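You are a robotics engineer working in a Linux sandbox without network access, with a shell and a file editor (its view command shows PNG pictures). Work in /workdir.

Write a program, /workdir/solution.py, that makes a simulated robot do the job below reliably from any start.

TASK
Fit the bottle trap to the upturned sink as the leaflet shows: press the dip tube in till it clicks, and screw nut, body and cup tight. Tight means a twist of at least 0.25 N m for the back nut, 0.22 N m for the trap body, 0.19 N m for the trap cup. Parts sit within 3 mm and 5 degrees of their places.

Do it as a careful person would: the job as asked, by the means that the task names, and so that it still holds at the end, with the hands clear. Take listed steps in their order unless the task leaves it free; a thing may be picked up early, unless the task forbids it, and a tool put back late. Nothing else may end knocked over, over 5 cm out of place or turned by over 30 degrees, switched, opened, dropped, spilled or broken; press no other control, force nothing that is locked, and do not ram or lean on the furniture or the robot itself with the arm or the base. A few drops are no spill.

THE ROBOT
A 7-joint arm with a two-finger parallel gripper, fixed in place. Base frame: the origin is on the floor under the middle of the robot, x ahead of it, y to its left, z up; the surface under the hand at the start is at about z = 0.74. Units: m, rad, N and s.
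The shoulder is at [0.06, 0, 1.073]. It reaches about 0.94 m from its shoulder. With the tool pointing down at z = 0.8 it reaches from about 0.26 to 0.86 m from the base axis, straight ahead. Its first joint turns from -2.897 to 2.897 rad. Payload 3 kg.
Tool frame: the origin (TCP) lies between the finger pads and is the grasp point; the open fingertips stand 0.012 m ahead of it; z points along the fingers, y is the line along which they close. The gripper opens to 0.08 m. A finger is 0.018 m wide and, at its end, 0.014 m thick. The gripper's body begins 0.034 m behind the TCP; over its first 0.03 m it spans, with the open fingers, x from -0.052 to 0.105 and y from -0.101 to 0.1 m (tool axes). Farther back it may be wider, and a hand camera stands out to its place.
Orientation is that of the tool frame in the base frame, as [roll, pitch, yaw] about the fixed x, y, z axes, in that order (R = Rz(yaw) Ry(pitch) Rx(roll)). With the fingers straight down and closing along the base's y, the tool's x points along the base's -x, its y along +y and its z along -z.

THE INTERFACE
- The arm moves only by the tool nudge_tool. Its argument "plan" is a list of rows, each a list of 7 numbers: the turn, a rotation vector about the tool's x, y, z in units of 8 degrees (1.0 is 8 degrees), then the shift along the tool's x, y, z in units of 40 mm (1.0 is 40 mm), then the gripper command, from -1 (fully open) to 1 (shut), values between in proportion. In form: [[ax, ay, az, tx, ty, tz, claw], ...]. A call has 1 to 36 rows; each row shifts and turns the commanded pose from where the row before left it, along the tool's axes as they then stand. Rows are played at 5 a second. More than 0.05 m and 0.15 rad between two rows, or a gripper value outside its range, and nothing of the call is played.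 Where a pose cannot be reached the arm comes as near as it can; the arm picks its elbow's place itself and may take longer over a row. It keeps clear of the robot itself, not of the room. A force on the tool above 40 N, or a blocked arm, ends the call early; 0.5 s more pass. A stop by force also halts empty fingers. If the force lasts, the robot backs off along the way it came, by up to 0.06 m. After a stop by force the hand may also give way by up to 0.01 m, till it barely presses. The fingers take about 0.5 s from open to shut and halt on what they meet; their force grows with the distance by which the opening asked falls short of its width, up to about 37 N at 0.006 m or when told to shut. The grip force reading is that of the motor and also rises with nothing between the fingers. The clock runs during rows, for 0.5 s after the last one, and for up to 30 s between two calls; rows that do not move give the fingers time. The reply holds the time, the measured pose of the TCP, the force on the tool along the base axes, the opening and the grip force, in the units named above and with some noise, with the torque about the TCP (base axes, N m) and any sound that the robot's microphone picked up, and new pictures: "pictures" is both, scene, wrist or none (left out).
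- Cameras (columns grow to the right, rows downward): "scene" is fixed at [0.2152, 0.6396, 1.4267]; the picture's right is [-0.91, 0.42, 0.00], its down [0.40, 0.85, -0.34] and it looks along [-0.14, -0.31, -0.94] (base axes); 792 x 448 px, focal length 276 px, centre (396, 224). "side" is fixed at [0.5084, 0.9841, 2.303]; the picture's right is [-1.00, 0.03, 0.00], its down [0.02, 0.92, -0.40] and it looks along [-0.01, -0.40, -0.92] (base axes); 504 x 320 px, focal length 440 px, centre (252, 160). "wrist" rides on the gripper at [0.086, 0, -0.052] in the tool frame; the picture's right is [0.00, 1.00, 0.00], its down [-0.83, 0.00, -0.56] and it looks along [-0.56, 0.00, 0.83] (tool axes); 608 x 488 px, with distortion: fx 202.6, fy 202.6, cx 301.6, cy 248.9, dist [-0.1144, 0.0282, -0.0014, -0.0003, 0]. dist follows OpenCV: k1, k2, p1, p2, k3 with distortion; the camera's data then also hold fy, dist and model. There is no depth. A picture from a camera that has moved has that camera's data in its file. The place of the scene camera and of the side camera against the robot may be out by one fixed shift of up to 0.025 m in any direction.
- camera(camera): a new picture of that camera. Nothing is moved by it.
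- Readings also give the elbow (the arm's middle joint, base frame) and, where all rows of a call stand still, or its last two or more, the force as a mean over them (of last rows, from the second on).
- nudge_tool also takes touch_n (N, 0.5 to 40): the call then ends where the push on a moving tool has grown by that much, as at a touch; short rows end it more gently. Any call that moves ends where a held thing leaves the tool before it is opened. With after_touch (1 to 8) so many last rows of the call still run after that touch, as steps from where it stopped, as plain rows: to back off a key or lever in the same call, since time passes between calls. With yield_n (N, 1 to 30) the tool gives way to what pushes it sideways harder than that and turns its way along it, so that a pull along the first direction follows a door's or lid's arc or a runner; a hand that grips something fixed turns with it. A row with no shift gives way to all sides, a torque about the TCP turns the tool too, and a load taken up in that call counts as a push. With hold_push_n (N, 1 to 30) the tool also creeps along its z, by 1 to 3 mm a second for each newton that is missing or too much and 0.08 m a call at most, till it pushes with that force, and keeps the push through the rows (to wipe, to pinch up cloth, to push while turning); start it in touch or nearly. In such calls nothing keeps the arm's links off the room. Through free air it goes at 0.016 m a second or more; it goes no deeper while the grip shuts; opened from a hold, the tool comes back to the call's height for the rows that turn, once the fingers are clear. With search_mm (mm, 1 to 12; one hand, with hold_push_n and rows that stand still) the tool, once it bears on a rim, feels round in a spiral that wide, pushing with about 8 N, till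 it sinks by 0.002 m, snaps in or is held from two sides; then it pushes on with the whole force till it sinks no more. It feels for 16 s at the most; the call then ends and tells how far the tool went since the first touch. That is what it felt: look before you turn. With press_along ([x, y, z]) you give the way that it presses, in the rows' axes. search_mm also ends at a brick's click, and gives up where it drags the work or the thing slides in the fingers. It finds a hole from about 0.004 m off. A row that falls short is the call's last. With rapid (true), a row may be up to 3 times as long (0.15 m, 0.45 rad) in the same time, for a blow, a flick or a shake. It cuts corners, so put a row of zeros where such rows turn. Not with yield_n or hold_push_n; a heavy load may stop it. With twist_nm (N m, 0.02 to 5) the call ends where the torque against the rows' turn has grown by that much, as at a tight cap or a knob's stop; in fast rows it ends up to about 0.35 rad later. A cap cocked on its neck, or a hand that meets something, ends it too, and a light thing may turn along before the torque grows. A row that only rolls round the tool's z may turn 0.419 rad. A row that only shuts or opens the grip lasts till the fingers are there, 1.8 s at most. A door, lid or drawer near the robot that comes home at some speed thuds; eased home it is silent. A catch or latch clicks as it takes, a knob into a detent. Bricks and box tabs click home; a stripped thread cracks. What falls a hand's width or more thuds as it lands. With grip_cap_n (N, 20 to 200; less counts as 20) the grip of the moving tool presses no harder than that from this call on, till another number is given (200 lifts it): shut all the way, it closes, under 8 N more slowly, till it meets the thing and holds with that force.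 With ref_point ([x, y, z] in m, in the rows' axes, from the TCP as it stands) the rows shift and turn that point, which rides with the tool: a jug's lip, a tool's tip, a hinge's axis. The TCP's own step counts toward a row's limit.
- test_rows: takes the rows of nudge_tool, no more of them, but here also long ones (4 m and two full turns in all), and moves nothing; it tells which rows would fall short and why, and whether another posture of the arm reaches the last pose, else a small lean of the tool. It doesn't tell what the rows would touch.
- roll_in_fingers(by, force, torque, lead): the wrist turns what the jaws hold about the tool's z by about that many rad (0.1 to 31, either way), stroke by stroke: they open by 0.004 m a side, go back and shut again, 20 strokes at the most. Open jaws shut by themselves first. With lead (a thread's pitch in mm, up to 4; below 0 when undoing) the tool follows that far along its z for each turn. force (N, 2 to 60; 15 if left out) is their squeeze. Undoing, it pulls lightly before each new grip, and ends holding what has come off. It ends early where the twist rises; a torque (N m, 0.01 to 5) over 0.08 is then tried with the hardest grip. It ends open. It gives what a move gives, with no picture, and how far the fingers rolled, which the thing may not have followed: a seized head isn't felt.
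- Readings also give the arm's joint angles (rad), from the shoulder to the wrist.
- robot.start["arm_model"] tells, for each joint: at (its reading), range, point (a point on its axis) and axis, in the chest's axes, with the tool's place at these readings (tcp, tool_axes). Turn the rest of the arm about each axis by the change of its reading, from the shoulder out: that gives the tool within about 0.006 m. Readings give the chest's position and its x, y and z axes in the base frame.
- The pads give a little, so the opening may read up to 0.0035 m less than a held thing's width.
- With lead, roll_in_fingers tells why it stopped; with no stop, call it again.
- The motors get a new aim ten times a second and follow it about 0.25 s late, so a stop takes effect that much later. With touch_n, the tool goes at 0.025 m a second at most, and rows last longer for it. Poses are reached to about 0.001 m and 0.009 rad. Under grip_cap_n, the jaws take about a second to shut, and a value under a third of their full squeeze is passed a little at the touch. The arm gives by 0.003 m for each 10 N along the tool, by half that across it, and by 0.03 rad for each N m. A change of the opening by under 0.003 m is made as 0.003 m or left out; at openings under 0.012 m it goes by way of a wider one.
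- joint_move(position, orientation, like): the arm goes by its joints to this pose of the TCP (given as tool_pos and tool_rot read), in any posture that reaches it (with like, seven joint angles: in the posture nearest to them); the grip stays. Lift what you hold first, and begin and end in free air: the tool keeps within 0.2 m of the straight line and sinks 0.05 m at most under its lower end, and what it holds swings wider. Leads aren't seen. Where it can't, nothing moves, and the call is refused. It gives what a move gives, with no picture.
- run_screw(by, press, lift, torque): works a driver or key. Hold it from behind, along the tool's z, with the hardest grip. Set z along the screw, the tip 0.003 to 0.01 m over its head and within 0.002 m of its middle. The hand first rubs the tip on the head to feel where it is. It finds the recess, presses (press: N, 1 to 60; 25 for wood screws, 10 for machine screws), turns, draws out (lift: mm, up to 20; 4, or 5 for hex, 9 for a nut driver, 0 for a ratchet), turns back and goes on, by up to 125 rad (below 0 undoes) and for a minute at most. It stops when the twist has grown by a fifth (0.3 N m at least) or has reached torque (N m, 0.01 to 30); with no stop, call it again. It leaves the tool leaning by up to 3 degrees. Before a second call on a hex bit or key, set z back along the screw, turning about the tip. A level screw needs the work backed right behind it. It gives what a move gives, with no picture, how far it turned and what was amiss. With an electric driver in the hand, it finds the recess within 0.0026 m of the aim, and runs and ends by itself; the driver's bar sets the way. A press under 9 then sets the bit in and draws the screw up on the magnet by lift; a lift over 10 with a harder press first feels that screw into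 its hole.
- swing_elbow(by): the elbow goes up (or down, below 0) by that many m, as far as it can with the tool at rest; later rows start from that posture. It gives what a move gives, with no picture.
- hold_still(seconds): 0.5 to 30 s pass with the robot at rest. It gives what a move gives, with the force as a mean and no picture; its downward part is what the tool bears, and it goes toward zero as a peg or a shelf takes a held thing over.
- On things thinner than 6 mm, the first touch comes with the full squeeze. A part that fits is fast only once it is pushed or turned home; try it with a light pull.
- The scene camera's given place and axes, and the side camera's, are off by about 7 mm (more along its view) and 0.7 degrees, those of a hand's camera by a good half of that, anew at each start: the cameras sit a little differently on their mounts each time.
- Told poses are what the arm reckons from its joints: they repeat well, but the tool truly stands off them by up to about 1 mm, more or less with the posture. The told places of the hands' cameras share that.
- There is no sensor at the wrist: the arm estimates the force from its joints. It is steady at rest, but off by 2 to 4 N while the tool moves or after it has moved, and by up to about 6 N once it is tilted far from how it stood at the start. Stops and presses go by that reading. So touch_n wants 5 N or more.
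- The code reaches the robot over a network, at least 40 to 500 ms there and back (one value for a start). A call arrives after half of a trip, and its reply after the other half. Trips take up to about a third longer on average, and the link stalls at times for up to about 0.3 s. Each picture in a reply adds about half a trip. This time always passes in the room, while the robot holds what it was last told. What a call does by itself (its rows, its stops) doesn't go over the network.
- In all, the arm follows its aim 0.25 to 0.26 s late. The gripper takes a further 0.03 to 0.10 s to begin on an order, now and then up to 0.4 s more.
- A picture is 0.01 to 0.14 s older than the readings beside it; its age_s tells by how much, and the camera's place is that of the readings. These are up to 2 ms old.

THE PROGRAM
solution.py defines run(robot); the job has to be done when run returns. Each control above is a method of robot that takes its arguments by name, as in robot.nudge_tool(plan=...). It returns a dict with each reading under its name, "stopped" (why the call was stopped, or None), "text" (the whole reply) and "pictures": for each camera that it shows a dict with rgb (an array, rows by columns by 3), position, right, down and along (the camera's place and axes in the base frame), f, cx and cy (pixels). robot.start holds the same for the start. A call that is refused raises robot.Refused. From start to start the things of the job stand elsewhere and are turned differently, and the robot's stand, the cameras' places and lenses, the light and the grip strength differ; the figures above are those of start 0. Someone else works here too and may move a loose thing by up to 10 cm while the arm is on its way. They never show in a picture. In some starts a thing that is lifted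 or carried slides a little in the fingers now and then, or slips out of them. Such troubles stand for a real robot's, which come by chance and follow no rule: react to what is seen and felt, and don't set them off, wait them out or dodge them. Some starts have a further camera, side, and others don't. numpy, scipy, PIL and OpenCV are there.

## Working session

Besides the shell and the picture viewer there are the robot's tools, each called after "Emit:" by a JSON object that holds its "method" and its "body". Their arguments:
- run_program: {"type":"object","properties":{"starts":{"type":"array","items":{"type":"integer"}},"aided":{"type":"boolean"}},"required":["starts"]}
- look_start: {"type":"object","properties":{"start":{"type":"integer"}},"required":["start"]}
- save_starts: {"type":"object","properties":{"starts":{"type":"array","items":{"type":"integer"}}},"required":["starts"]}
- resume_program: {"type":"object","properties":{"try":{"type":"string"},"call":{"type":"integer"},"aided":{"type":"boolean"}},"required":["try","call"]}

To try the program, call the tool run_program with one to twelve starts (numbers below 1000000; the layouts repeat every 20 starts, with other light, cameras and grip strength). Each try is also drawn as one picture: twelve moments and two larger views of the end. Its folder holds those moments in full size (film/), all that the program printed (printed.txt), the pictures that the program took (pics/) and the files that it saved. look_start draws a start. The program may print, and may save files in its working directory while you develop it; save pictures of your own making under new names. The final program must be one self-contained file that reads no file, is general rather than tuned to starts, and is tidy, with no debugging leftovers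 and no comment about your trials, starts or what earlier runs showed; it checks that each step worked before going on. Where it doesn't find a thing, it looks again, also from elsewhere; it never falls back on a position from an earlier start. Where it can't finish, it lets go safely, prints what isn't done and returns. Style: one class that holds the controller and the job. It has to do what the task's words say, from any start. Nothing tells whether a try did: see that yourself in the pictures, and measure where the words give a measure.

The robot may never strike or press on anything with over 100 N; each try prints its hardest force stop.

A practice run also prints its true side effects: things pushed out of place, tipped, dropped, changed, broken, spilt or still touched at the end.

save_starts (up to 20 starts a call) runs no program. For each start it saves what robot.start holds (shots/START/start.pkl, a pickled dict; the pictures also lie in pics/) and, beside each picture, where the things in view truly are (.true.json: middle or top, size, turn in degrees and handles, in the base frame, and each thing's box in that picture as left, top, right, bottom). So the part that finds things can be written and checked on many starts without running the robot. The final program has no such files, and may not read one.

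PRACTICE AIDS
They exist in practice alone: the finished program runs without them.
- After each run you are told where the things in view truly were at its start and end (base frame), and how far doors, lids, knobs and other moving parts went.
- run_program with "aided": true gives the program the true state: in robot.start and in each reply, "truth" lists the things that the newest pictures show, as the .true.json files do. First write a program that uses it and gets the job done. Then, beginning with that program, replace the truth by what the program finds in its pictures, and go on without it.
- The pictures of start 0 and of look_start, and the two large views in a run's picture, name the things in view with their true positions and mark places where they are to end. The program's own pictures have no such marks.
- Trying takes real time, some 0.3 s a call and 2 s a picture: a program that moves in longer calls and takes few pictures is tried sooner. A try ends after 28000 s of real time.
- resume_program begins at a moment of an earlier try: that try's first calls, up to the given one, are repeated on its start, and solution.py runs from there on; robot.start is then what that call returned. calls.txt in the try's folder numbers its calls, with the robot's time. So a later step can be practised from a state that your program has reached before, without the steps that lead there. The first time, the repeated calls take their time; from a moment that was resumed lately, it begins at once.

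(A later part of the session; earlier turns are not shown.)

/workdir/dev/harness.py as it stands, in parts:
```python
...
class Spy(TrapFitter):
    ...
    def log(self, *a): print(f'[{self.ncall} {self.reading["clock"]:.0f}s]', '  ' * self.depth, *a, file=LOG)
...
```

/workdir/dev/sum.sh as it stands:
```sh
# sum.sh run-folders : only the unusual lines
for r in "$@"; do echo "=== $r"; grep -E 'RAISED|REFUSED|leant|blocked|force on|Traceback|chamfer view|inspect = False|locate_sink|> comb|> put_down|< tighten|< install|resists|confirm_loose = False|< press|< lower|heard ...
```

```bash
cd /workdir; sh dev/sum.sh runs/042_*
```

```text
=== runs/042_start21
[47 109s]        . nudge 7 {'touch_n': 6} p [363.5 385.1 886.5] e [0.1 0.1 0. ] F [ 1.  -0.2 -1.1] tz -0.04 op 7.6 j7 0.02 stopped in row 7: the force on the tool changed by as much as was a
[47 109s]      < lower 133.500 = 136.807  (2s)
[54 120s]  < install = None  (36s)
[74 158s]      < lower 98.000 = 97.300  (11s)
[82 169s]  < install = None  (50s)
[100 208s]        . nudge 35 {'touch_n': 6} p [382.2 368.7 866.8] e [-0.6 -0.2  0. ] F [ 0.  -3.3 -2.4] tz 0.03 op 50.0 j7 -2.47 stopped in row 34: the force on the tool changed by as much a
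[100 208s]      < lower 103.000 = 106.248  (7s)
[154 331s]      < tighten = True  (8s)
[161 342s]  < install = None  (183s)
[180 383s]      < lower 132.000 = 132.821  (1s)
[187 394s]    < inspect = False  (5s)
[193 404s]      . nudge 21 {'touch_n': 6} p [382.3 369.4 893.8] e [0.4 0.2 0. ] F [ 0.1  0.3 -0.5] tz -0.05 op 24.0 j7 0.08 stopped in row 15: the force on the tool changed by as much as was
[200 417s]    < press = True  (44s)
[204 424s]  < install = None  (90s)
[217 451s]        < check_load view = RAISED RuntimeError('the body is not seen in the hand') body at [843.6 216.1 810.6] tilt 79.3 err [ 0.6 -1.9  0.6] true tilt 80 load [-84.    0.4  52.5]
[217 451s]      < pick = RAISED RuntimeError('the body is not seen in the hand')  (12s)
[217 451s]    < fetch = RAISED RuntimeError('the body is not seen in the hand')  (20s)
[217 451s]      > put_down
[224 463s]        . nudge 10 {'touch_n': 6} p [616.3 293.7 853.5] e [-0.4 -0.1  0. ] F [-1.2 -1.  -0.1] tz -0.09 op 44.8 j7 -0.74 stopped in row 7: the force on the tool changed by as much a
[248 507s]        . nudge 15 {'touch_n': 6} p [381.7 368.9 967.7] e [-0.1 -0.1  0. ] F [-0.2 -1.3 -2.6] tz -0.08 op 45.2 j7 -2.39 stopped in row 12: the force on the tool changed by as much 
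[248 507s]      < lower 127.000 = 129.905  (4s)
[290 613s]      < tighten = True  (33s)
[296 622s]  < install = None  (303s)
[311 652s]        < chamfer view = 0.016  (0s)
[311 652s]      > put_down
[317 666s]        . nudge 10 {'touch_n': 6} p [585.4 181.6 770.2] e [-0.  -0.6  0. ] F [ 0.9  0.6 -2. ] tz 0.07 op 23.2 j7 0.02 stopped in row 10: the force on the tool changed by as much as
[344 718s]        . nudge 35 {'touch_n': 6} p [385.3 367.2 996.6] e [-1.9  0.2  0. ] F [0.5 2.7 0. ] tz 0.17 op 23.2 j7 -2.41 stopped in row 20: the force on the tool changed by as much as w
[344 718s]      < lower 149.000 = 166.276  (12s)
[347 724s]      < lower 149.000 = 148.751  (9s)
[357 741s]      . nudge 21 {'touch_n': 6} p [382.7 370.1 998.7] e [0.5 0.2 0. ] F [ 0.5  0.4 -0.8] tz -0.05 op 12.0 j7 0.08 stopped in row 15: the force on the tool changed by as much as was
[359 744s]      . nudge 7 {'hold_push_n': 18} p [382.5 370.5 997.2] e [0.3 0.6 0. ] F [-1.8 -4.1 18.3] tz -0.11 op 12.0 j7 0.09 heard: snap snap
[362 750s]    < press = True  (25s)
[366 756s]  < install = None  (134s)
[387 795s]        . nudge 11 {'touch_n': 6} p [382.8 369.6 989.5] e [-0.5 -0.3  0. ] F [-2.2  0.7 -2.1] tz -0.16 op 54.8 j7 -2.32 stopped in row 10: the force on the tool changed by as much 
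[387 795s]      < lower 209.500 = 212.277  (3s)
[424 886s]      < tighten = True  (29s)
[431 896s]  < install = None  (203s)
=== runs/042_start23
[47 108s]        . nudge 7 {'touch_n': 6} p [496.4 387.3 886.6] e [ 0.4 -0.1  0. ] F [ 0.5 -2.1  0.6] tz 0.00 op 8.0 j7 -0.07 stopped in row 7: the force on the tool changed by as much as wa
[47 108s]      < lower 133.500 = 136.858  (2s)
[54 118s]  < install = None  (40s)
[74 162s]      < lower 98.000 = 96.784  (11s)
[82 173s]  < install = None  (55s)
[102 219s]        . nudge 34 {'touch_n': 6} p [513.9 370.2 866.2] e [0.4 0.2 0. ] F [1.3 1.6 1.4] tz -0.02 op 50.4 j7 -2.25 stopped in row 34: the force on the tool changed by as much as was
[102 219s]      < lower 103.000 = 106.927  (7s)
[148 338s]      < tighten = True  (16s)
[155 350s]  < install = None  (197s)
[174 391s]      < lower 132.000 = 132.432  (2s)
[181 402s]    < inspect = False  (5s)
[187 412s]      . nudge 21 {'touch_n': 6} p [513.8 370.7 893.8] e [0.3 0.  0. ] F [ 1.1 -0.3  2. ] tz 0.06 op 24.1 j7 0.06 stopped in row 13: the force on the tool changed by as much as was 
[194 425s]    < press = True  (38s)
[198 432s]  < install = None  (87s)
[211 459s]      > put_down
[218 472s]        . nudge 10 {'touch_n': 6} p [703.5  80.8 854.1] e [ 0. -0.  0.] F [ 1.2 -2.3  4.7] tz -0.18 op 44.7 j7 -0.79 stopped in row 9: the force on the tool changed by as much as w
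[241 515s]        . nudge 14 {'touch_n': 6} p [513.9 370.7 967.6] e [-0. -0.  0.] F [1.3 0.7 1.4] tz 0.03 op 45.6 j7 -2.20 stopped in row 12: the force on the tool changed by as much as was 
[241 515s]      < lower 127.000 = 129.980  (4s)
[290 637s]      < tighten = True  (35s)
[296 647s]  < install = None  (324s)
[304 664s]      < pick = RAISED RuntimeError('the tube is not where it was')  (4s)
[304 664s]    < fetch = RAISED RuntimeError('the tube is not where it was')  (11s)
[321 698s]        < chamfer view = 1.049  (0s)
[329 721s]        . nudge 36 {'touch_n': 6} p [523.3 365.7 998.5] e [ 1.7 -1.5  0. ] F [ 2.5 -0.5  1.7] tz 0.00 op 23.1 j7 -2.35 stopped in row 22: the force on the tool changed by as much a
[329 721s]      < lower 149.000 = 166.397  (11s)
[332 725s]        . nudge 21 {'touch_n': 6} p [524.4 365.8 998.6] e [ 1.9 -1.4  0. ] F [ 0.7 -0.8  0. ] tz -0.08 op 23.1 j7 -2.35 stopped in row 7: the force on the tool changed by as much a
[332 725s]      < lower 149.000 = 166.497  (2s)
[335 728s]        . nudge 21 {'touch_n': 6} p [524.3 365.8 998.4] e [ 2.3 -2.2  0. ] F [ 2.7 -0.3  2. ] tz -0.07 op 23.1 j7 -2.35 stopped in row 6: the force on the tool changed by as much a
[335 728s]      < lower 149.000 = 166.297  (2s)
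[338 732s]        . nudge 21 {'touch_n': 6} p [523.4 365.8 998.5] e [ 2.3 -2.2  0. ] F [ 2.3  0.2 -0.3] tz 0.03 op 23.1 j7 -2.35 stopped in row 6: the force on the tool changed by as much as
[338 732s]      < lower 149.000 = 166.397  (3s)
[341 735s]        . nudge 21 {'touch_n': 6} p [523.5 364.8 998.4] e [ 2.8 -2.4  0. ] F [-0.7  0.3  1.5] tz -0.08 op 23.1 j7 -2.35 stopped in row 6: the force on the tool changed by as much a
[341 735s]      < lower 149.000 = 166.297  (2s)
[344 739s]        . nudge 21 {'touch_n': 6} p [524.  364.4 998.6] e [ 2.9 -2.   0. ] F [-1.4  0.8  0.9] tz -0.15 op 23.1 j7 -2.35 stopped in row 6: the force on the tool changed by as much a
[344 739s]      < lower 149.000 = 166.497  (2s)
[347 742s]        . nudge 21 {'touch_n': 6} p [525.1 364.1 998.6] e [ 3.1 -2.3  0. ] F [ 0.   2.2 -0.3] tz 0.00 op 23.1 j7 -2.35 stopped in row 6: the force on the tool changed by as much as
[347 742s]      < lower 149.000 = 166.497  (2s)
[350 746s]        . nudge 21 {'touch_n': 6} p [526.7 364.3 998.5] e [0. 0. 0.] F [-0.7  1.   1. ] tz -0.14 op 23.1 j7 -2.35 stopped in row 7: the force on the tool changed by as much as was 
[350 746s]      < lower 149.000 = 166.397  (2s)
[353 753s]      < lower 149.000 = 148.943  (10s)
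[363 768s]      . nudge 21 {'touch_n': 6} p [514.7 371.3 998.4] e [ 0.6 -0.   0. ] F [0.1 0.7 1.5] tz -0.08 op 12.2 j7 0.06 stopped in row 12: the force on the tool changed by as much as was
[366 774s]      . nudge 7 {'hold_push_n': 23} p [514.6 372.1 997.3] e [0.5 0.8 0. ] F [-2.  -3.7 23.3] tz -0.09 op 12.2 j7 0.06 heard: snap snap
[370 782s]    < press = True  (37s)
[374 788s]  < install = None  (155s)
[395 829s]        . nudge 11 {'touch_n': 6} p [514.6 372.1 994.1] e [0.3 0.5 0. ] F [0.2 2.1 1.2] tz 0.01 op 55.0 j7 -2.28 stopped in row 7: the force on the tool changed by as much as was a
[395 829s]      < lower 209.500 = 216.462  (3s)
[398 833s]        . nudge 10 {'touch_n': 6} p [515.7 372.  994.3] e [0.5 0.4 0. ] F [0.1 1.7 1.4] tz 0.00 op 55.0 j7 -2.28 stopped in row 8: the force on the tool changed by as much as was a
[398 833s]      < lower 209.500 = 216.662  (3s)
[401 837s]        . nudge 11 {'touch_n': 6} p [514.8 372.8 994.4] e [0.  0.5 0. ] F [ 1.3 -0.6  1. ] tz 0.09 op 55.0 j7 -2.28 stopped in row 7: the force on the tool changed by as much as wa
[401 837s]      < lower 209.500 = 216.762  (3s)
[404 840s]        . nudge 10 {'touch_n': 6} p [513.6 372.7 994.4] e [-0.3  0.4  0. ] F [-2.   0.2  0.6] tz 0.01 op 55.0 j7 -2.27 stopped in row 7: the force on the tool changed by as much as
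[404 840s]      < lower 209.500 = 216.762  (3s)
[407 844s]        . nudge 10 {'touch_n': 6} p [513.4 371.3 989.6] e [-0.  -0.3  0. ] F [-0.7 -0.2  1.6] tz 0.08 op 55.0 j7 -2.28 stopped in row 9: the force on the tool changed by as much as
[407 844s]      < lower 209.500 = 211.962  (3s)
[445 936s]      < tighten = True  (35s)
[452 946s]  < install = None  (228s)
=== runs/042_start25
[47 104s]        . nudge 7 {'touch_n': 6} p [434.6 382.3 886.2] e [-0.5  0.   0. ] F [ 0.1 -0.4  2.1] tz 0.28 op 8.0 j7 -0.14 stopped in row 7: the force on the tool changed by as much as wa
[47 104s]      < lower 133.500 = 137.084  (2s)
[54 114s]  < install = None  (38s)
[74 159s]      < lower 98.000 = 98.527  (14s)
[82 171s]  < install = None  (58s)
[100 213s]        . nudge 34 {'touch_n': 6} p [455.8 367.6 866.1] e [ 0.7 -0.1  0. ] F [-0.3  1.1 -0.1] tz 0.26 op 50.6 j7 -2.37 stopped in row 32: the force on the tool changed by as much a
[100 213s]      < lower 103.000 = 105.922  (6s)
[157 352s]      < tighten = True  (15s)
[164 364s]  < install = None  (205s)
[171 384s]      < pick = RAISED RuntimeError('the gasket is not where it was')  (4s)
[171 384s]    < fetch = RAISED RuntimeError('the gasket is not where it was')  (15s)
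[177 393s]        < confirm_loose = False gasket at [162.6 592.9 757.5] tilt 0.0 err [ 55.6 -30.1   0.5] true tilt 0 (5s)
[200 436s]      < lower 132.000 = 131.942  (2s)
[207 447s]    < inspect = False  (5s)
[213 458s]      . nudge 21 {'touch_n': 6} p [455.7 368.  895.3] e [-0.1 -0.   0. ] F [0.3 0.4 2.9] tz 0.09 op 23.7 j7 0.07 stopped in row 13: the force on the tool changed by as much as was 
[220 471s]    < press = True  (30s)
[224 479s]  < install = None  (104s)
[237 504s]      > put_down
[243 518s]        . nudge 10 {'touch_n': 6} p [648.6 137.8 852.2] e [0.  0.3 0. ] F [-0.8  1.4  2.4] tz 0.17 op 44.5 j7 -2.43 stopped in row 8: the force on the tool changed by as much as wa
[266 559s]        . nudge 15 {'touch_n': 6} p [454.6 367.9 975.5] e [-0.8 -0.1  0. ] F [0.7 1.7 2. ] tz 0.00 op 45.8 j7 -2.22 stopped in row 8: the force on the tool changed by as much as wa
[266 559s]      < lower 127.000 = 138.130  (3s)
[269 565s]        . nudge 15 {'touch_n': 6} p [456.  368.  967.5] e [-0.3 -0.   0. ] F [-0.7  0.2  0.9] tz -0.01 op 45.8 j7 -2.22 stopped in row 13: the force on the tool changed by as much 
[269 565s]      < lower 127.000 = 130.130  (4s)
[316 689s]      < tighten = True  (28s)
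[322 700s]  < install = None  (312s)
[339 740s]        < chamfer view = -0.021  (0s)
[339 740s]      > put_down
[370 810s]      < lower 149.000 = 149.176  (19s)
[380 827s]      . nudge 21 {'touch_n': 6} p [455.9 368.3 998.3] e [-0.1 -0.2  0. ] F [1.6 0.8 1.3] tz 0.02 op 12.2 j7 0.07 stopped in row 16: the force on the tool changed by as much as was 
[382 831s]      . nudge 7 {'hold_push_n': 18} p [456.1 368.8 997. ] e [0.1 0.3 0. ] F [-3.  -3.1 18.3] tz 0.04 op 12.2 j7 0.08 heard: snap snap
[385 837s]    < press = True  (27s)
[389 844s]  < install = None  (140s)
[410 886s]        . nudge 11 {'touch_n': 6} p [455.7 368.4 989.6] e [-1.2  0.3  0. ] F [-2.1  0.4  0. ] tz 0.04 op 55.0 j7 -2.13 stopped in row 11: the force on the tool changed by as much a
[410 886s]      < lower 209.500 = 212.170  (4s)
[447 993s]      < tighten = True  (15s)
[454 1004s]  < install = None  (248s)
=== runs/042_start26
[47 92s]        . nudge 7 {'touch_n': 6} p [476.1 440.8 885.8] e [ 0.4 -0.1  0. ] F [ 0.3 -0.6  0.7] tz 0.02 op 7.8 j7 -0.05 stopped in row 7: the force on the tool changed by as much as was
[47 92s]      < lower 133.500 = 136.103  (2s)
[54 102s]  < install = None  (39s)
[74 141s]      < lower 98.000 = 98.276  (10s)
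[82 151s]  < install = None  (47s)
[101 191s]        . nudge 34 {'touch_n': 6} p [495.5 424.7 865.9] e [0.3 0.1 0. ] F [-0.1 -0.5  1.5] tz 0.06 op 50.2 j7 -2.30 stopped in row 32: the force on the tool changed by as much as w
[101 191s]      < lower 103.000 = 106.195  (7s)
[156 314s]      < tighten = True  (10s)
[163 324s]  < install = None  (185s)
[182 363s]      < lower 132.000 = 132.828  (1s)
[189 373s]    < inspect = False  (6s)
[195 383s]      . nudge 21 {'touch_n': 6} p [494.5 424.8 893.3] e [-0.3 -0.   0. ] F [-0.7 -1.8  1. ] tz 0.12 op 24.3 j7 0.07 stopped in row 15: the force on the tool changed by as much as w
[202 396s]    < press = True  (39s)
[206 402s]  < install = None  (84s)
[218 424s]      < pick = RAISED RuntimeError('stopped in row 4: the held thing left the tool; the commanded pose is now the measured one')  (8s)
[218 424s]    < fetch = RAISED RuntimeError('stopped in row 4: the held thing left the tool; the commanded pose is now the measured one')  (16s)
[233 450s]      > put_down
[240 462s]        . nudge 10 {'touch_n': 6} p [634.2 167.3 852.7] e [ 0.5 -0.2  0. ] F [-1.4  1.6  0.1] tz 0.35 op 44.6 j7 -0.69 stopped in row 6: the force on the tool changed by as much as
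[263 504s]      < lower 127.000 = 130.098  (4s)
[321 631s]      < tighten = True  (63s)
[327 642s]  < install = None  (321s)
[341 672s]        REFUSED joint_move it found no way there; nothing moved
[343 676s]        REFUSED joint_move it found no way there; nothing moved
[348 682s]        < chamfer view = 1.767  (0s)
[357 707s]        . nudge 35 {'touch_n': 6} p [503. 420. 999.] e [ 0.2 -0.6  0. ] F [ 0.9 -0.5  1.5] tz -0.23 op 23.0 j7 -2.29 stopped in row 27: the force on the tool changed by as much as 
[357 707s]      < lower 149.000 = 164.407  (13s)
[360 711s]        . nudge 19 {'touch_n': 6} p [503.9 419.5 998.9] e [ 0.2 -1.1  0. ] F [ 0.5 -0.1  1.2] tz -0.23 op 23.0 j7 -2.29 stopped in row 7: the force on the tool changed by as much a
[360 711s]      < lower 149.000 = 164.307  (3s)
[363 714s]        . nudge 19 {'touch_n': 6} p [503.9 421.  999.1] e [ 0.7 -0.3  0. ] F [-0.6 -1.5  1.4] tz -0.41 op 23.0 j7 -2.29 stopped in row 7: the force on the tool changed by as much a
[363 714s]      < lower 149.000 = 164.506  (4s)
[366 718s]        . nudge 19 {'touch_n': 6} p [503.  420.5 998.8] e [ 0.7 -0.8  0. ] F [-1.9 -0.6  1.6] tz -0.37 op 23.0 j7 -2.29 stopped in row 7: the force on the tool changed by as much a
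[366 718s]      < lower 149.000 = 164.206  (3s)
[369 721s]        . nudge 19 {'touch_n': 6} p [502.6 419.9 998.8] e [ 0.7 -0.7  0. ] F [-0.7 -0.6  2.1] tz -0.32 op 23.0 j7 -2.29 stopped in row 7: the force on the tool changed by as much a
[369 721s]      < lower 149.000 = 164.206  (2s)
[372 724s]        . nudge 19 {'touch_n': 6} p [503.6 419.5 999. ] e [ 1.3 -0.3  0. ] F [-1.2 -0.1  1.1] tz -0.34 op 23.0 j7 -2.29 stopped in row 7: the force on the tool changed by as much a
[372 724s]      < lower 149.000 = 164.406  (3s)
[375 728s]        . nudge 19 {'touch_n': 6} p [504.2 418.9 999. ] e [ 1.  -0.9  0. ] F [-0.7 -0.3  1.4] tz -0.37 op 23.0 j7 -2.29 stopped in row 7: the force on the tool changed by as much a
< truncated lines 172-243 >
[513 916s]        . nudge 20 {'touch_n': 6} p [498.2 421.8 995.9] e [ 0.  -0.2  0. ] F [-1.3 -1.6  1. ] tz -0.41 op 23.2 j7 -2.30 stopped in row 7: the force on the tool changed by as much a
[513 916s]      < lower 149.000 = 165.407  (3s)
[516 920s]        . nudge 20 {'touch_n': 6} p [498.8 420.3 996. ] e [ 0.3 -0.6  0. ] F [-0.6 -2.4  1.2] tz -0.48 op 23.2 j7 -2.31 stopped in row 7: the force on the tool changed by as much a
[516 920s]      < lower 149.000 = 165.507  (3s)
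[519 924s]        . nudge 20 {'touch_n': 6} p [499.5 420.2 996.1] e [ 0.1 -0.1  0. ] F [-1.1 -3.   0.6] tz -0.50 op 23.2 j7 -2.30 stopped in row 7: the force on the tool changed by as much a
[519 924s]      < lower 149.000 = 165.607  (3s)
[522 927s]        . nudge 20 {'touch_n': 6} p [500.4 420.1 995.9] e [-0.2 -0.2  0. ] F [ 0.4 -0.7  0.8] tz -0.26 op 23.2 j7 -2.30 stopped in row 6: the force on the tool changed by as much a
[522 927s]      < lower 149.000 = 165.407  (2s)
[525 930s]        . nudge 20 {'touch_n': 6} p [501.6 421.  996.1] e [0.1 0.1 0. ] F [-0.6 -0.5  0.9] tz -0.32 op 23.2 j7 -2.30 stopped in row 7: the force on the tool changed by as much as w
[525 930s]      < lower 149.000 = 165.607  (3s)
[528 934s]        . nudge 20 {'touch_n': 6} p [503.3 421.5 996. ] e [ 0.6 -0.5  0. ] F [-0.6 -2.1  1.3] tz -0.44 op 23.2 j7 -2.30 stopped in row 7: the force on the tool changed by as much a
[528 934s]      < lower 149.000 = 165.507  (3s)
[531 937s]        . nudge 20 {'touch_n': 6} p [502.8 422.9 996.1] e [ 0.5 -0.4  0. ] F [-0.8 -1.2  2.3] tz -0.45 op 23.2 j7 -2.29 stopped in row 7: the force on the tool changed by as much a
[531 937s]      < lower 149.000 = 165.607  (3s)
[534 941s]        . nudge 20 {'touch_n': 6} p [502.  423.8 995.9] e [ 0.7 -0.5  0. ] F [-0.6 -0.9  1.4] tz -0.39 op 23.2 j7 -2.29 stopped in row 8: the force on the tool changed by as much a
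[534 941s]      < lower 149.000 = 165.407  (4s)
[537 944s]        . nudge 20 {'touch_n': 6} p [500.4 423.8 996.1] e [ 0.4 -0.9  0. ] F [-0.5 -0.7  1.8] tz -0.34 op 23.2 j7 -2.29 stopped in row 6: the force on the tool changed by as much a
[537 944s]      < lower 149.000 = 165.607  (3s)
[540 947s]        . nudge 20 {'touch_n': 6} p [499.7 423.6 995.9] e [ 1.1 -0.7  0. ] F [-0.4 -0.9  2.6] tz -0.42 op 23.2 j7 -2.30 stopped in row 7: the force on the tool changed by as much a
[540 947s]      < lower 149.000 = 165.407  (3s)
[543 951s]        . nudge 20 {'touch_n': 6} p [498.6 422.3 996. ] e [ 0.9 -1.   0. ] F [-0.1 -1.4  3. ] tz -0.47 op 23.2 j7 -2.30 stopped in row 7: the force on the tool changed by as much a
[543 951s]      < lower 149.000 = 165.507  (3s)
[546 954s]        . nudge 20 {'touch_n': 6} p [498.4 421.4 996.1] e [ 1.1 -0.6  0. ] F [ 0.8 -1.6  2.2] tz -0.37 op 23.2 j7 -2.30 stopped in row 7: the force on the tool changed by as much a
[546 954s]      < lower 149.000 = 165.607  (3s)
[549 958s]        . nudge 20 {'touch_n': 6} p [498.9 420.  995.8] e [ 1.2 -0.6  0. ] F [-0.7 -1.3  1.5] tz -0.48 op 23.2 j7 -2.30 stopped in row 7: the force on the tool changed by as much a
[549 958s]      < lower 149.000 = 165.307  (3s)
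[552 961s]        . nudge 20 {'touch_n': 6} p [499.5 418.3 996. ] e [ 0.9 -1.3  0. ] F [-1.4 -1.7  1.2] tz -0.54 op 23.2 j7 -2.30 stopped in row 7: the force on the tool changed by as much a
[552 961s]      < lower 149.000 = 165.507  (3s)
[555 964s]        . nudge 20 {'touch_n': 6} p [501.2 418.  996.1] e [ 1.2 -1.3  0. ] F [-2.8 -0.6  1.1] tz -0.46 op 23.2 j7 -2.30 stopped in row 7: the force on the tool changed by as much a
[555 964s]      < lower 149.000 = 165.607  (3s)
[558 968s]        . nudge 20 {'touch_n': 6} p [503.  418.1 995.9] e [ 1.7 -1.5  0. ] F [-0.5 -1.9  1.7] tz -0.39 op 23.2 j7 -2.30 stopped in row 7: the force on the tool changed by as much a
[558 968s]      < lower 149.000 = 165.407  (3s)
[561 971s]        . nudge 20 {'touch_n': 6} p [503.7 419.  996. ] e [ 1.4 -1.6  0. ] F [-0.8 -0.3  0.6] tz -0.25 op 23.2 j7 -2.29 stopped in row 6: the force on the tool changed by as much a
[561 971s]      < lower 149.000 = 165.507  (3s)
[563 975s]    < set_on = RAISED RuntimeError('the tube does not find its way')  (166s)
[563 975s]      > put_down
[570 993s]        . nudge 10 {'touch_n': 6} p [314.  534.3 770.3] e [-0.  -0.6  0. ] F [ 0.8 -1.2  2.8] tz -0.18 op 23.0 j7 1.14 stopped in row 10: the force on the tool changed by as much a
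[596 1048s]        . nudge 36 {'touch_n': 6} p [502.3 420.9 997. ] e [ 2.4 -1.   0. ] F [-0.1 -0.7  2.3] tz -0.29 op 23.2 j7 -2.31 stopped in row 24: the force on the tool changed by as much
[596 1048s]      < lower 149.000 = 165.707  (12s)
[599 1051s]        . nudge 20 {'touch_n': 6} p [503.1 420.5 997.1] e [ 2.3 -1.4  0. ] F [-0.2 -0.3  2.1] tz -0.30 op 23.2 j7 -2.31 stopped in row 7: the force on the tool changed by as much 
[599 1051s]      < lower 149.000 = 165.807  (2s)
[602 1054s]        . nudge 21 {'touch_n': 6} p [502.9 421.9 997.1] e [ 2.5 -0.7  0. ] F [ 0.7 -1.4  2.9] tz -0.34 op 23.2 j7 -2.31 stopped in row 7: the force on the tool changed by as much 
[602 1054s]      < lower 149.000 = 165.807  (3s)
[605 1058s]        . nudge 20 {'touch_n': 6} p [502.1 421.2 997. ] e [ 2.6 -1.4  0. ] F [-0.2 -2.4  1.7] tz -0.42 op 23.2 j7 -2.31 stopped in row 7: the force on the tool changed by as much 
[605 1058s]      < lower 149.000 = 165.707  (3s)
[608 1061s]        . nudge 21 {'touch_n': 6} p [501.6 420.4 996.9] e [ 2.6 -1.5  0. ] F [ 0.8 -2.1  1.3] tz -0.35 op 23.2 j7 -2.31 stopped in row 7: the force on the tool changed by as much 
[608 1061s]      < lower 149.000 = 165.607  (3s)
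[611 1065s]        . nudge 21 {'touch_n': 6} p [502.5 419.7 997. ] e [ 3.  -1.4  0. ] F [-0.2 -0.6  1.2] tz -0.26 op 23.2 j7 -2.31 stopped in row 7: the force on the tool changed by as much 
[611 1065s]      < lower 149.000 = 165.707  (3s)
[614 1068s]        . nudge 20 {'touch_n': 6} p [503.5 419.2 997.1] e [ 3.1 -1.9  0. ] F [ 0.5 -0.7  1. ] tz -0.21 op 23.2 j7 -2.31 stopped in row 7: the force on the tool changed by as much 
[614 1068s]      < lower 149.000 = 165.807  (3s)
[617 1072s]        . nudge 20 {'touch_n': 6} p [505.3 420.1 997.2] e [ 3.6 -1.8  0. ] F [-0.3 -0.9  2.3] tz -0.22 op 23.2 j7 -2.30 stopped in row 6: the force on the tool changed by as much 
[617 1072s]      < lower 149.000 = 165.907  (3s)
[620 1075s]        . nudge 21 {'touch_n': 6} p [501.2 423.4 996.9] e [-0.2  0.5  0. ] F [-0.7 -0.8  2.7] tz -0.25 op 23.2 j7 -2.31 stopped in row 7: the force on the tool changed by as much 
[620 1075s]      < lower 149.000 = 165.557  (3s)
[623 1078s]        . nudge 20 {'touch_n': 6} p [500.6 424.  997. ] e [0.1 0.4 0. ] F [-1.9 -1.5  1.9] tz -0.40 op 23.2 j7 -2.31 stopped in row 6: the force on the tool changed by as much as 
[623 1078s]      < lower 149.000 = 165.657  (3s)
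[626 1082s]        . nudge 20 {'touch_n': 6} p [499.5 423.7 996.8] e [0.1 0.1 0. ] F [-1.2 -0.9  1.4] tz -0.30 op 23.2 j7 -2.31 stopped in row 7: the force on the tool changed by as much as 
[626 1082s]      < lower 149.000 = 165.457  (3s)
[629 1085s]        . nudge 21 {'touch_n': 6} p [499.3 422.9 996.8] e [ 0.8 -0.   0. ] F [-0.4 -0.6  2.2] tz -0.20 op 23.2 j7 -2.31 stopped in row 7: the force on the tool changed by as much 
[629 1085s]      < lower 149.000 = 165.457  (3s)
[632 1089s]        . nudge 20 {'touch_n': 6} p [498.2 421.4 996.9] e [ 0.1 -0.5  0. ] F [-0.6 -0.4  1.6] tz -0.20 op 23.2 j7 -2.31 stopped in row 7: the force on the tool changed by as much 
[632 1089s]      < lower 149.000 = 165.557  (3s)
[635 1092s]        . nudge 20 {'touch_n': 6} p [498.6 420.1 997.1] e [ 0.1 -0.7  0. ] F [-0.7 -0.7  2.3] tz -0.24 op 23.2 j7 -2.31 stopped in row 7: the force on the tool changed by as much 
[635 1092s]      < lower 149.000 = 165.757  (3s)
[638 1096s]        . nudge 20 {'touch_n': 6} p [499.9 419.6 997.1] e [ 0.5 -0.5  0. ] F [-1.3 -0.2  0. ] tz -0.24 op 23.2 j7 -2.31 stopped in row 7: the force on the tool changed by as much 
[638 1096s]      < lower 149.000 = 165.757  (3s)
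[641 1099s]        . nudge 20 {'touch_n': 6} p [501.3 419.7 997. ] e [ 0.8 -0.4  0. ] F [-0.4 -0.2  0. ] tz -0.16 op 23.2 j7 -2.31 stopped in row 6: the force on the tool changed by as much 
[641 1099s]      < lower 149.000 = 165.657  (3s)
[644 1103s]        . nudge 20 {'touch_n': 6} p [501.9 420.9 996.7] e [0.5 0.1 0. ] F [-0.9  0.2  1.5] tz -0.12 op 23.2 j7 -2.31 stopped in row 7: the force on the tool changed by as much as 
[644 1103s]      < lower 149.000 = 165.357  (3s)
[647 1106s]        . nudge 20 {'touch_n': 6} p [503.3 421.  997. ] e [ 0.7 -0.9  0. ] F [-1.7 -0.1  0.8] tz -0.17 op 23.2 j7 -2.31 stopped in row 7: the force on the tool changed by as much 
[647 1106s]      < lower 149.000 = 165.656  (3s)
[650 1110s]        . nudge 20 {'touch_n': 6} p [503.3 422.4 996.9] e [ 1.  -0.8  0. ] F [-1.4 -0.5  0.7] tz -0.25 op 23.2 j7 -2.31 stopped in row 6: the force on the tool changed by as much 
[650 1110s]      < lower 149.000 = 165.557  (3s)
[653 1113s]        . nudge 20 {'touch_n': 6} p [502.2 422.8 996.8] e [ 0.9 -1.4  0. ] F [-0.3 -1.6  1.5] tz -0.28 op 23.2 j7 -2.31 stopped in row 7: the force on the tool changed by as much 
[653 1113s]      < lower 149.000 = 165.457  (3s)
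[656 1116s]        . nudge 20 {'touch_n': 6} p [501.4 423.2 997. ] e [ 1.5 -1.4  0. ] F [-0.2 -1.2  0.7] tz -0.21 op 23.2 j7 -2.30 stopped in row 7: the force on the tool changed by as much 
[656 1116s]      < lower 149.000 = 165.657  (3s)
[659 1120s]        . nudge 20 {'touch_n': 6} p [500.4 422.7 996.8] e [ 1.8 -1.5  0. ] F [ 0.5 -1.2  1.7] tz -0.23 op 23.2 j7 -2.31 stopped in row 7: the force on the tool changed by as much 
[659 1120s]      < lower 149.000 = 165.457  (3s)
[662 1123s]        . nudge 20 {'touch_n': 6} p [499.6 422.  996.6] e [ 2.  -1.2  0. ] F [1.2 0.  2.2] tz -0.11 op 23.2 j7 -2.31 stopped in row 6: the force on the tool changed by as much as 
[662 1123s]      < lower 149.000 = 165.257  (3s)
[665 1126s]        . nudge 20 {'touch_n': 6} p [499.2 420.7 997.1] e [ 2.  -1.2  0. ] F [ 0.3 -0.3  0.8] tz -0.16 op 23.2 j7 -2.31 stopped in row 7: the force on the tool changed by as much 
[665 1126s]      < lower 149.000 = 165.757  (3s)
[668 1130s]        . nudge 20 {'touch_n': 6} p [499.4 419.3 997.1] e [ 1.8 -1.2  0. ] F [-0.1 -0.1  2.3] tz -0.10 op 23.2 j7 -2.31 stopped in row 7: the force on the tool changed by as much 
[668 1130s]      < lower 149.000 = 165.757  (3s)
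[671 1133s]        . nudge 20 {'touch_n': 6} p [500.4 417.8 997.2] e [ 1.8 -1.7  0. ] F [ 0.1 -0.2  0.9] tz -0.13 op 23.2 j7 -2.31 stopped in row 6: the force on the tool changed by as much 
[671 1133s]      < lower 149.000 = 165.857  (3s)
[674 1137s]        . nudge 20 {'touch_n': 6} p [501.8 417.7 996.9] e [ 1.9 -1.5  0. ] F [-2.2 -1.1  0.5] tz -0.33 op 23.2 j7 -2.31 stopped in row 7: the force on the tool changed by as much 
[674 1137s]      < lower 149.000 = 165.557  (3s)
[677 1140s]        . nudge 20 {'touch_n': 6} p [502.9 418.2 996.9] e [ 1.6 -1.3  0. ] F [-2.1 -0.5  2. ] tz -0.26 op 23.2 j7 -2.31 stopped in row 7: the force on the tool changed by as much 
[677 1140s]      < lower 149.000 = 165.557  (3s)
[680 1144s]        . nudge 20 {'touch_n': 6} p [504.5 418.8 997.2] e [ 2.2 -1.7  0. ] F [-0.7 -0.5  1.4] tz -0.24 op 23.2 j7 -2.30 stopped in row 6: the force on the tool changed by as much 
[680 1144s]      < lower 149.000 = 165.857  (3s)
[682 1148s]    < set_on = RAISED RuntimeError('the tube does not find its way')  (174s)
[682 1148s]      > put_down
[683 1149s]        REFUSED joint_move it found no way there; nothing moved
[691 1162s]        . nudge 10 {'touch_n': 6} p [252.4 590.1 770.4] e [-0.2 -0.1  0. ] F [0.1 0.2 1.4] tz 0.09 op 23.2 j7 -0.87 stopped in row 9: the force on the tool changed by as much as w
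[710 1191s]        . nudge 10  p [ 253.1  589.8 1051.5] e [0. 0. 0.] F [ 2.   1.  -0.2] tz 0.07 op 0.0 j7 -1.10 heard: thud, thud | stopped in row 9: the held thing left the tool; the comman
[710 1191s]      < hover = RAISED RuntimeError('stopped in row 9: the held thing left the tool; the commanded pose is now the measured one')  (4s)
[710 1191s]    < set_on = RAISED RuntimeError('stopped in row 9: the held thing left the tool; the commanded pose is now the measured one')  (4s)
[716 1200s]        < confirm_loose = False tube at [290.8 570.1 764.8] tilt 90.1 err [  8.8 176.1  12.8] true tilt 90 (5s)
[735 1234s]        < chamfer view = 0.741  (0s)
[743 1256s]        . nudge 35 {'touch_n': 6} p [497.8 422.8 997.1] e [-1.6  0.3  0. ] F [-0.9 -0.3  2.7] tz -0.34 op 23.2 j7 -2.31 stopped in row 20: the force on the tool changed by as much
[743 1256s]      < lower 149.000 = 166.185  (14s)
[746 1260s]        . nudge 21 {'touch_n': 6} p [498.3 423.2 997.3] e [-2.   0.7  0. ] F [-0.4 -1.   1.4] tz -0.36 op 23.2 j7 -2.31 stopped in row 7: the force on the tool changed by as much 
[746 1260s]      < lower 149.000 = 166.385  (3s)
[749 1263s]        . nudge 21 {'touch_n': 6} p [498.1 424.1 997.5] e [-1.8  0.8  0. ] F [-1.  -1.4  0.7] tz -0.41 op 23.2 j7 -2.31 stopped in row 6: the force on the tool changed by as much 
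[749 1263s]      < lower 149.000 = 166.585  (3s)
[752 1266s]        . nudge 21 {'touch_n': 6} p [497.5 423.5 997.4] e [-1.5  0.2  0. ] F [-1.1 -0.8  1.9] tz -0.36 op 23.2 j7 -2.31 stopped in row 7: the force on the tool changed by as much 
[752 1266s]      < lower 149.000 = 166.485  (3s)
[755 1270s]        . nudge 21 {'touch_n': 6} p [496.9 422.8 997.4] e [-1.6  0.3  0. ] F [-1.3 -1.4  1.7] tz -0.35 op 23.2 j7 -2.31 stopped in row 8: the force on the tool changed by as much 
[755 1270s]      < lower 149.000 = 166.485  (4s)
[758 1273s]        . nudge 21 {'touch_n': 6} p [497.7 422.3 997.3] e [-1.3  0.6  0. ] F [-2.2 -1.4  1.9] tz -0.44 op 23.2 j7 -2.31 stopped in row 6: the force on the tool changed by as much 
[758 1273s]      < lower 149.000 = 166.385  (3s)
[761 1280s]      < lower 149.000 = 148.885  (11s)
[771 1296s]      . nudge 21 {'touch_n': 6} p [495.2 425.4 998.1] e [0.9 0.2 0. ] F [ 0.8 -0.7  0.1] tz -0.01 op 12.2 j7 0.06 stopped in row 17: the force on the tool changed by as much as wa
[773 1300s]      . nudge 7 {'hold_push_n': 18} p [494.8 425.4 996.6] e [0.5 0.2 0. ] F [-0.3 -2.  16.9] tz -0.06 op 12.2 j7 0.06 heard: snap snap
[776 1305s]    < press = True  (30s)
[780 1311s]  < install = None  (795s)
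[801 1349s]        . nudge 11 {'touch_n': 6} p [494.7 424.7 993.7] e [0.8 0.1 0. ] F [ 0.  -1.2 -0.2] tz 0.11 op 53.2 j7 -2.24 stopped in row 8: the force on the tool changed by as much as w
[801 1349s]      < lower 209.500 = 217.071  (3s)
[804 1352s]        . nudge 11 {'touch_n': 6} p [494.6 424.4 993.7] e [-0.2 -0.2  0. ] F [-0.4 -0.8 -0.5] tz 0.05 op 53.2 j7 -2.24 stopped in row 6: the force on the tool changed by as much a
[804 1352s]      < lower 209.500 = 217.071  (3s)
[807 1357s]      < lower 209.500 = 212.472  (5s)
[836 1435s]      < tighten = True  (8s)
[843 1444s]  < install = None  (209s)
```

```bash
cd /workdir; cat > dev/sum.sh <<'E'
# sum.sh run-folders : only the unusual lines
for r in "$@"; do echo "=== $r"; grep -E 'REFUSED|leant|blocked|Traceback|chamfer view|locate_sink|> comb|> put_down|< tighten = F|resists|confirm_loose = False|< press = F|thud|crack|< (pick|hover|set_on|screw|put_down|measure_chamfer|press|comb) = RAISED' $r/log.txt | cut -c1-170; echo lowers: $(grep '< lower' $r/log.txt | awk '{printf "%s ", $5}' | tr ' ' '\n' | uniq -c | awk '{printf "%s x%s, ", $2, $1}'); done
E
awk -F'[][ ]' '$2>=327 && $2<=770' runs/042_start26/log.txt | grep -v '\] *\. ' | grep -v '< lower' | cut -c1-230
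```

```text
[327 642s]        < track_stack [view,view] = True sink at [494.8 425.  807. ] tilt 0.0 err [-0.2  0.   0. ] true tilt 0 axis [494.8 425.  740. ] (0s)
[327 642s]      < seen_on_stack = True body at [488.  413.3 909.2] tilt 0.3 err [-0.  -0.7  0.2] true tilt 0 sink at [494.8 425.  807. ] tilt 0.0 err [-0.2  0.   0. ] true tilt 0 (8s)
[327 642s]    < inspect = True  (8s)
[327 642s]  < install = None  (321s)
[327 642s]  > install tube
[327 642s]    > fetch tube
[327 642s]      > locate tube
[327 642s]        > confirm_loose tube [884.8 263.7 764.1]
[331 652s]          < match tube = [0.673,[865.2 218.3 763.6]]  (1s)
[331 652s]        < confirm_loose = True tube at [889.3 261.  764.3] tilt 90.0 err [ 0.3 -0.   0.3] true tilt 90 (7s)
[331 652s]      < locate = None  (7s)
[331 652s]      < plan_grasp tube = None  (0s)
[331 652s]      < plan_grasp tube = plan(cost 1.9 slant 63 h 92 op 42 skew 0)  (1s)
[331 652s]      > pick tube plan(cost 1.9 slant 63 h 92 op 42 skew 0)
[340 669s]        < check_load view = None tube at [890.1 262.1 799. ] tilt 94.5 err [ 0.1  1.1 -4. ] true tilt 90 load [79.5 -1.3 50.3] axis [-92.4   2.5 -38.1] (0s)
[340 669s]      < pick = None  (10s)
[340 669s]      > measure_chamfer
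[341 672s]        REFUSED joint_move it found no way there; nothing moved
[343 676s]        REFUSED joint_move it found no way there; nothing moved
[348 682s]        < check_load view = None tube at [891.3  72.7 864.4] tilt 72.6 err [-0.7 -0.3 -2.6] true tilt 114 load [78.5 -1.  50.3] axis [-92.5   1.9 -38.1] (0s)
[348 682s]        < chamfer view = 1.767  (0s)
[348 682s]      < measure_chamfer = 1.767  (15s)
[348 682s]    < fetch = None  (33s)
[348 682s]    > set_on tube
[348 682s]      > hover tube
[352 690s]        < check_load view = None tube at [ 494.3  425.3 1035.4] tilt 10.2 err [-0.7  0.3 -0.6] true tilt 171 load [74.7 -0.4 58.7] axis [-84.2   0.6 -53.9] (0s)
[352 690s]        < track_stack [view] = True sink at [494.8 425.  807. ] tilt 0.0 err [-0.2  0.   0. ] true tilt 0 axis [494.8 425.  740. ] (0s)
[354 692s]        < check_load view = None tube at [ 494.9  424.7 1015.2] tilt 0.2 err [-1.1  0.7 -0.8] true tilt 179 load [74.8 -0.4 58.7] axis [-84.2   0.5 -53.9] (0s)
[354 692s]        < track_stack [view] = True sink at [494.8 425.  807. ] tilt 0.0 err [-0.2  0.   0. ] true tilt 0 axis [494.8 425.  740. ] (0s)
[354 692s]      < hover = arr  (12s)
[443 809s]    < set_on = RAISED RuntimeError('the tube does not find its way')  (156s)
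[443 809s]    > let_go
[443 809s]      > put_down
[443 809s]        < plan_rest = [[244.8 568.7 774. ],0]  (0s)
[447 818s]        < check_load view = None tube at [288.7 570.5 792.9] tilt 90.1 err [-1.3 -0.5  0.9] true tilt 94 load [72.1 -0.3 58.7] axis [-84.2   0.4 -53.9] (0s)
[453 826s]      < put_down = None  (18s)
[455 829s]    < let_go = None  (19s)
[455 829s]    > fetch tube
[455 829s]      > locate tube
[455 829s]        > confirm_loose tube [290.8 571.5 765.8]
[459 836s]          < match tube = [0.514,[242.8 568.9 763.8]]  (1s)
[459 836s]        < confirm_loose = True tube at [291.8 571.1 764.9] tilt 90.0 err [-0.2 -0.9  0.9] true tilt 90 (6s)
[459 836s]      < locate = None  (6s)
[459 836s]      < plan_grasp tube = plan(cost 0.8 slant 63 h 91 op 42 skew 0)  (0s)
[459 836s]      > pick tube plan(cost 0.8 slant 63 h 91 op 42 skew 0)
[468 851s]        < check_load view = None tube at [290.7 571.3 803.7] tilt 90.0 err [-0.3  0.3  0.7] true tilt 90 load [78.  -0.2 46.4] axis [-89.1   0.3 -45.4] (0s)
[468 851s]      < pick = None  (11s)
[468 851s]    < fetch = None  (17s)
[468 851s]    > set_on tube
[468 851s]      > hover tube
[472 859s]        < check_load view = None tube at [ 495.   425.2 1035.8] tilt 0.3 err [ 1.  -0.8 -0.2] true tilt 180 load [77.9 -0.3 46.4] axis [-89.1   0.5 -45.4] (0s)
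[472 859s]        < track_stack [view] = True sink at [494.8 425.  807. ] tilt 0.0 err [-0.2  0.   0. ] true tilt 0 axis [494.8 425.  740. ] (0s)
[474 862s]        < check_load view = None tube at [ 494.7  424.4 1014.6] tilt 0.1 err [ 0.7 -0.6 -0.4] true tilt 180 load [77.9 -0.2 46.4] axis [-89.1   0.3 -45.4] (0s)
[474 862s]        < track_stack [view] = True sink at [494.8 425.  807. ] tilt 0.0 err [-0.2  0.   0. ] true tilt 0 axis [494.8 425.  740. ] (0s)
[474 862s]      < hover = arr  (15s)
[563 975s]    < set_on = RAISED RuntimeError('the tube does not find its way')  (166s)
[563 975s]    > let_go
[563 975s]      > put_down
[563 975s]        < plan_rest = [[313.  536.2 770.8],0]  (0s)
[567 987s]        < check_load view = None tube at [289.8 572.5 795.2] tilt 90.1 err [-0.2 -0.5  1.2] true tilt 90 load [79.7  0.  46.4] axis [-89.1  -0.2 -45.4] (0s)
[573 996s]      < put_down = None  (26s)
[575 999s]    < let_go = None  (27s)
[575 999s]    > fetch tube
[575 999s]      > locate tube
[575 999s]        > confirm_loose tube [290.2 570.4 766.2]
[579 1005s]          < match tube = [0.589,[263.  612.  764.8]]  (1s)
[579 1005s]        < confirm_loose = True tube at [290.1 571.1 764.9] tilt 90.0 err [0.1 0.1 0.9] true tilt 90 (5s)
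[579 1005s]      < locate = None  (5s)
[579 1005s]      < plan_grasp tube = plan(cost 0.9 slant 63 h 91 op 42 skew 0)  (0s)
[579 1005s]      > pick tube plan(cost 0.9 slant 63 h 91 op 42 skew 0)
[588 1020s]        < check_load view = None tube at [290.6 571.4 803.8] tilt 89.9 err [-0.4 -0.6  0.8] true tilt 90 load [78.7  0.1 46.8] axis [-89.1  -0.2 -45.4] (0s)
[588 1020s]      < pick = None  (11s)
[588 1020s]    < fetch = None  (16s)
[588 1020s]    > set_on tube
[588 1020s]      > hover tube
[591 1031s]        < check_load view = None tube at [ 494.5  425.5 1036.3] tilt 0.2 err [ 0.5 -0.5  0.3] true tilt 180 load [78.6  0.3 46.8] axis [-89.1  -0.6 -45.4] (0s)
[591 1031s]        < track_stack [view] = True sink at [494.8 425.  807. ] tilt 0.0 err [-0.2  0.   0. ] true tilt 0 axis [494.8 425.  740. ] (0s)
[593 1033s]        < check_load view = None tube at [ 494.3  425.1 1014.9] tilt 0.3 err [ 0.3 -0.9 -0.1] true tilt 180 load [78.6  0.4 46.8] axis [-89.1  -0.6 -45.4] (0s)
[593 1033s]        < track_stack [view] = True sink at [494.8 425.  807. ] tilt 0.0 err [-0.2  0.   0. ] true tilt 0 axis [494.8 425.  740. ] (0s)
[593 1033s]      < hover = arr  (16s)
[682 1148s]    < set_on = RAISED RuntimeError('the tube does not find its way')  (174s)
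[682 1148s]    > let_go
[682 1148s]      > put_down
[682 1148s]        < plan_rest = [[252.6 590.  770.9],0]  (0s)
[683 1149s]        REFUSED joint_move it found no way there; nothing moved
[688 1156s]        < check_load view = None tube at [290.3 570.9 794.5] tilt 90.1 err [ 0.3 -0.1  0.5] true tilt 90 load [78.7  0.  46.8] axis [-89.1  -0.  -45.4] (0s)
[694 1165s]      < put_down = None  (21s)
[696 1168s]    < let_go = None  (22s)
[696 1168s]    > fetch tube
[696 1168s]      > locate tube
[696 1168s]        > confirm_loose tube [290.1 570.6 765.4]
[700 1174s]          < match tube = [0.439,[333.7 547.7 764.6]]  (1s)
[700 1174s]        < confirm_loose = True tube at [290.4 570.5 764.6] tilt 90.0 err [ 0.4 -0.5  0.6] true tilt 90 (5s)
[700 1174s]      < locate = None  (5s)
[700 1174s]      < plan_grasp tube = plan(cost 0.9 slant 63 h 91 op 42 skew 0)  (0s)
[700 1174s]      > pick tube plan(cost 0.9 slant 63 h 91 op 42 skew 0)
[709 1188s]        < check_load view = None tube at [290.7 570.1 803.9] tilt 90.2 err [-0.3 -0.9 -0.1] true tilt 90 load [79.  -1.  46.6] axis [-89.1   2.  -45.4] (0s)
[709 1188s]      < pick = None  (11s)
[709 1188s]    < fetch = None  (17s)
[709 1188s]    > set_on tube
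[709 1188s]      > hover tube
[710 1191s]      < hover = RAISED RuntimeError('stopped in row 9: the held thing left the tool; the commanded pose is now the measured one')  (4s)
[710 1191s]    < set_on = RAISED RuntimeError('stopped in row 9: the held thing left the tool; the commanded pose is now the measured one')  (4s)
[710 1191s]    > let_go
[712 1194s]    < let_go = None  (2s)
[712 1194s]    > fetch tube
[712 1194s]      > locate tube
[712 1194s]        > confirm_loose tube [290.8 570.1 764.8]
[716 1200s]          < match tube = [0.212,[269.4 561.8 766.7]]  (1s)
[716 1200s]        < confirm_loose = False tube at [290.8 570.1 764.8] tilt 90.1 err [  8.8 176.1  12.8] true tilt 90 (5s)
[720 1207s]        < match tube = [0.340,[135.3 485.4 749.6]]  (1s)
[720 1207s]        < match tube = [0.818,[327.2 372.5 751.4]]  (1s)
[720 1207s]        > confirm_loose tube [282.8 393.2 752.2]
[724 1214s]          < match tube = [0.795,[237.5 413.3 752.9]]  (1s)
[724 1214s]        < confirm_loose = True tube at [282.2 393.2 752.9] tilt 90.0 err [ 0.2 -0.8  0.9] true tilt 90 (6s)
[724 1214s]      < locate = None  (17s)
[724 1214s]      < plan_grasp tube = plan(cost 2.6 slant 73 h 90 op 42 skew 0)  (0s)
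[724 1214s]      < plan_grasp tube = plan(cost 0.8 slant 63 h 91 op 42 skew 0)  (0s)
[724 1214s]      > pick tube plan(cost 0.8 slant 63 h 91 op 42 skew 0)
[733 1229s]        < check_load view = None tube at [281.5 393.  792.9] tilt 89.9 err [-0.5 -0.   0.9] true tilt 90 load [78.5 -0.1 45.9] axis [-89.1   0.2 -45.4] (0s)
[733 1229s]      < pick = None  (11s)
[733 1229s]      > measure_chamfer
[735 1234s]        < check_load view = None tube at [287.9 399.9 867.4] tilt 69.0 err [-1.1 -1.1  1.4] true tilt 69 load [78.5 -0.1 46. ] axis [-89.1   0.3 -45.4] (0s)
[735 1234s]        < chamfer view = 0.741  (0s)
[735 1234s]      < measure_chamfer = 0.741  (8s)
[735 1234s]    < fetch = None  (36s)
[735 1234s]    > set_on tube
[735 1234s]      > hover tube
[738 1240s]        < check_load view = None tube at [ 494.4  424.9 1036.3] tilt 0.2 err [ 0.4 -1.1  0.3] true tilt 1 load [78.5 -0.3 46. ] axis [-89.1   0.5 -45.4] (0s)
[738 1240s]        < track_stack [view] = True sink at [494.8 425.  807. ] tilt 0.0 err [-0.2  0.   0. ] true tilt 0 axis [494.8 425.  740. ] (0s)
[740 1242s]        < check_load view = None tube at [ 494.6  425.  1014.8] tilt 0.2 err [ 1.6 -0.   0.8] true tilt 1 load [78.6 -0.4 46. ] axis [-89.1   0.6 -45.4] (0s)
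[740 1242s]        < track_stack [view] = True sink at [494.8 425.  807. ] tilt 0.0 err [-0.2  0.   0. ] true tilt 0 axis [494.8 425.  740. ] (0s)
[740 1242s]      < hover = arr  (12s)
[764 1283s]    < set_on = None  (70s)
[764 1283s]    > press tube
[764 1283s]      > stand_over 256.884 0.012 0.710
[769 1291s]        < track_stack [view] = True sink at [494.3 425.2 807. ] tilt 0.0 err [-0.7  0.2  0. ] true tilt 0 axis [494.3 425.2 740. ] (0s)
[770 1292s]      < stand_over = None  (5s)
```

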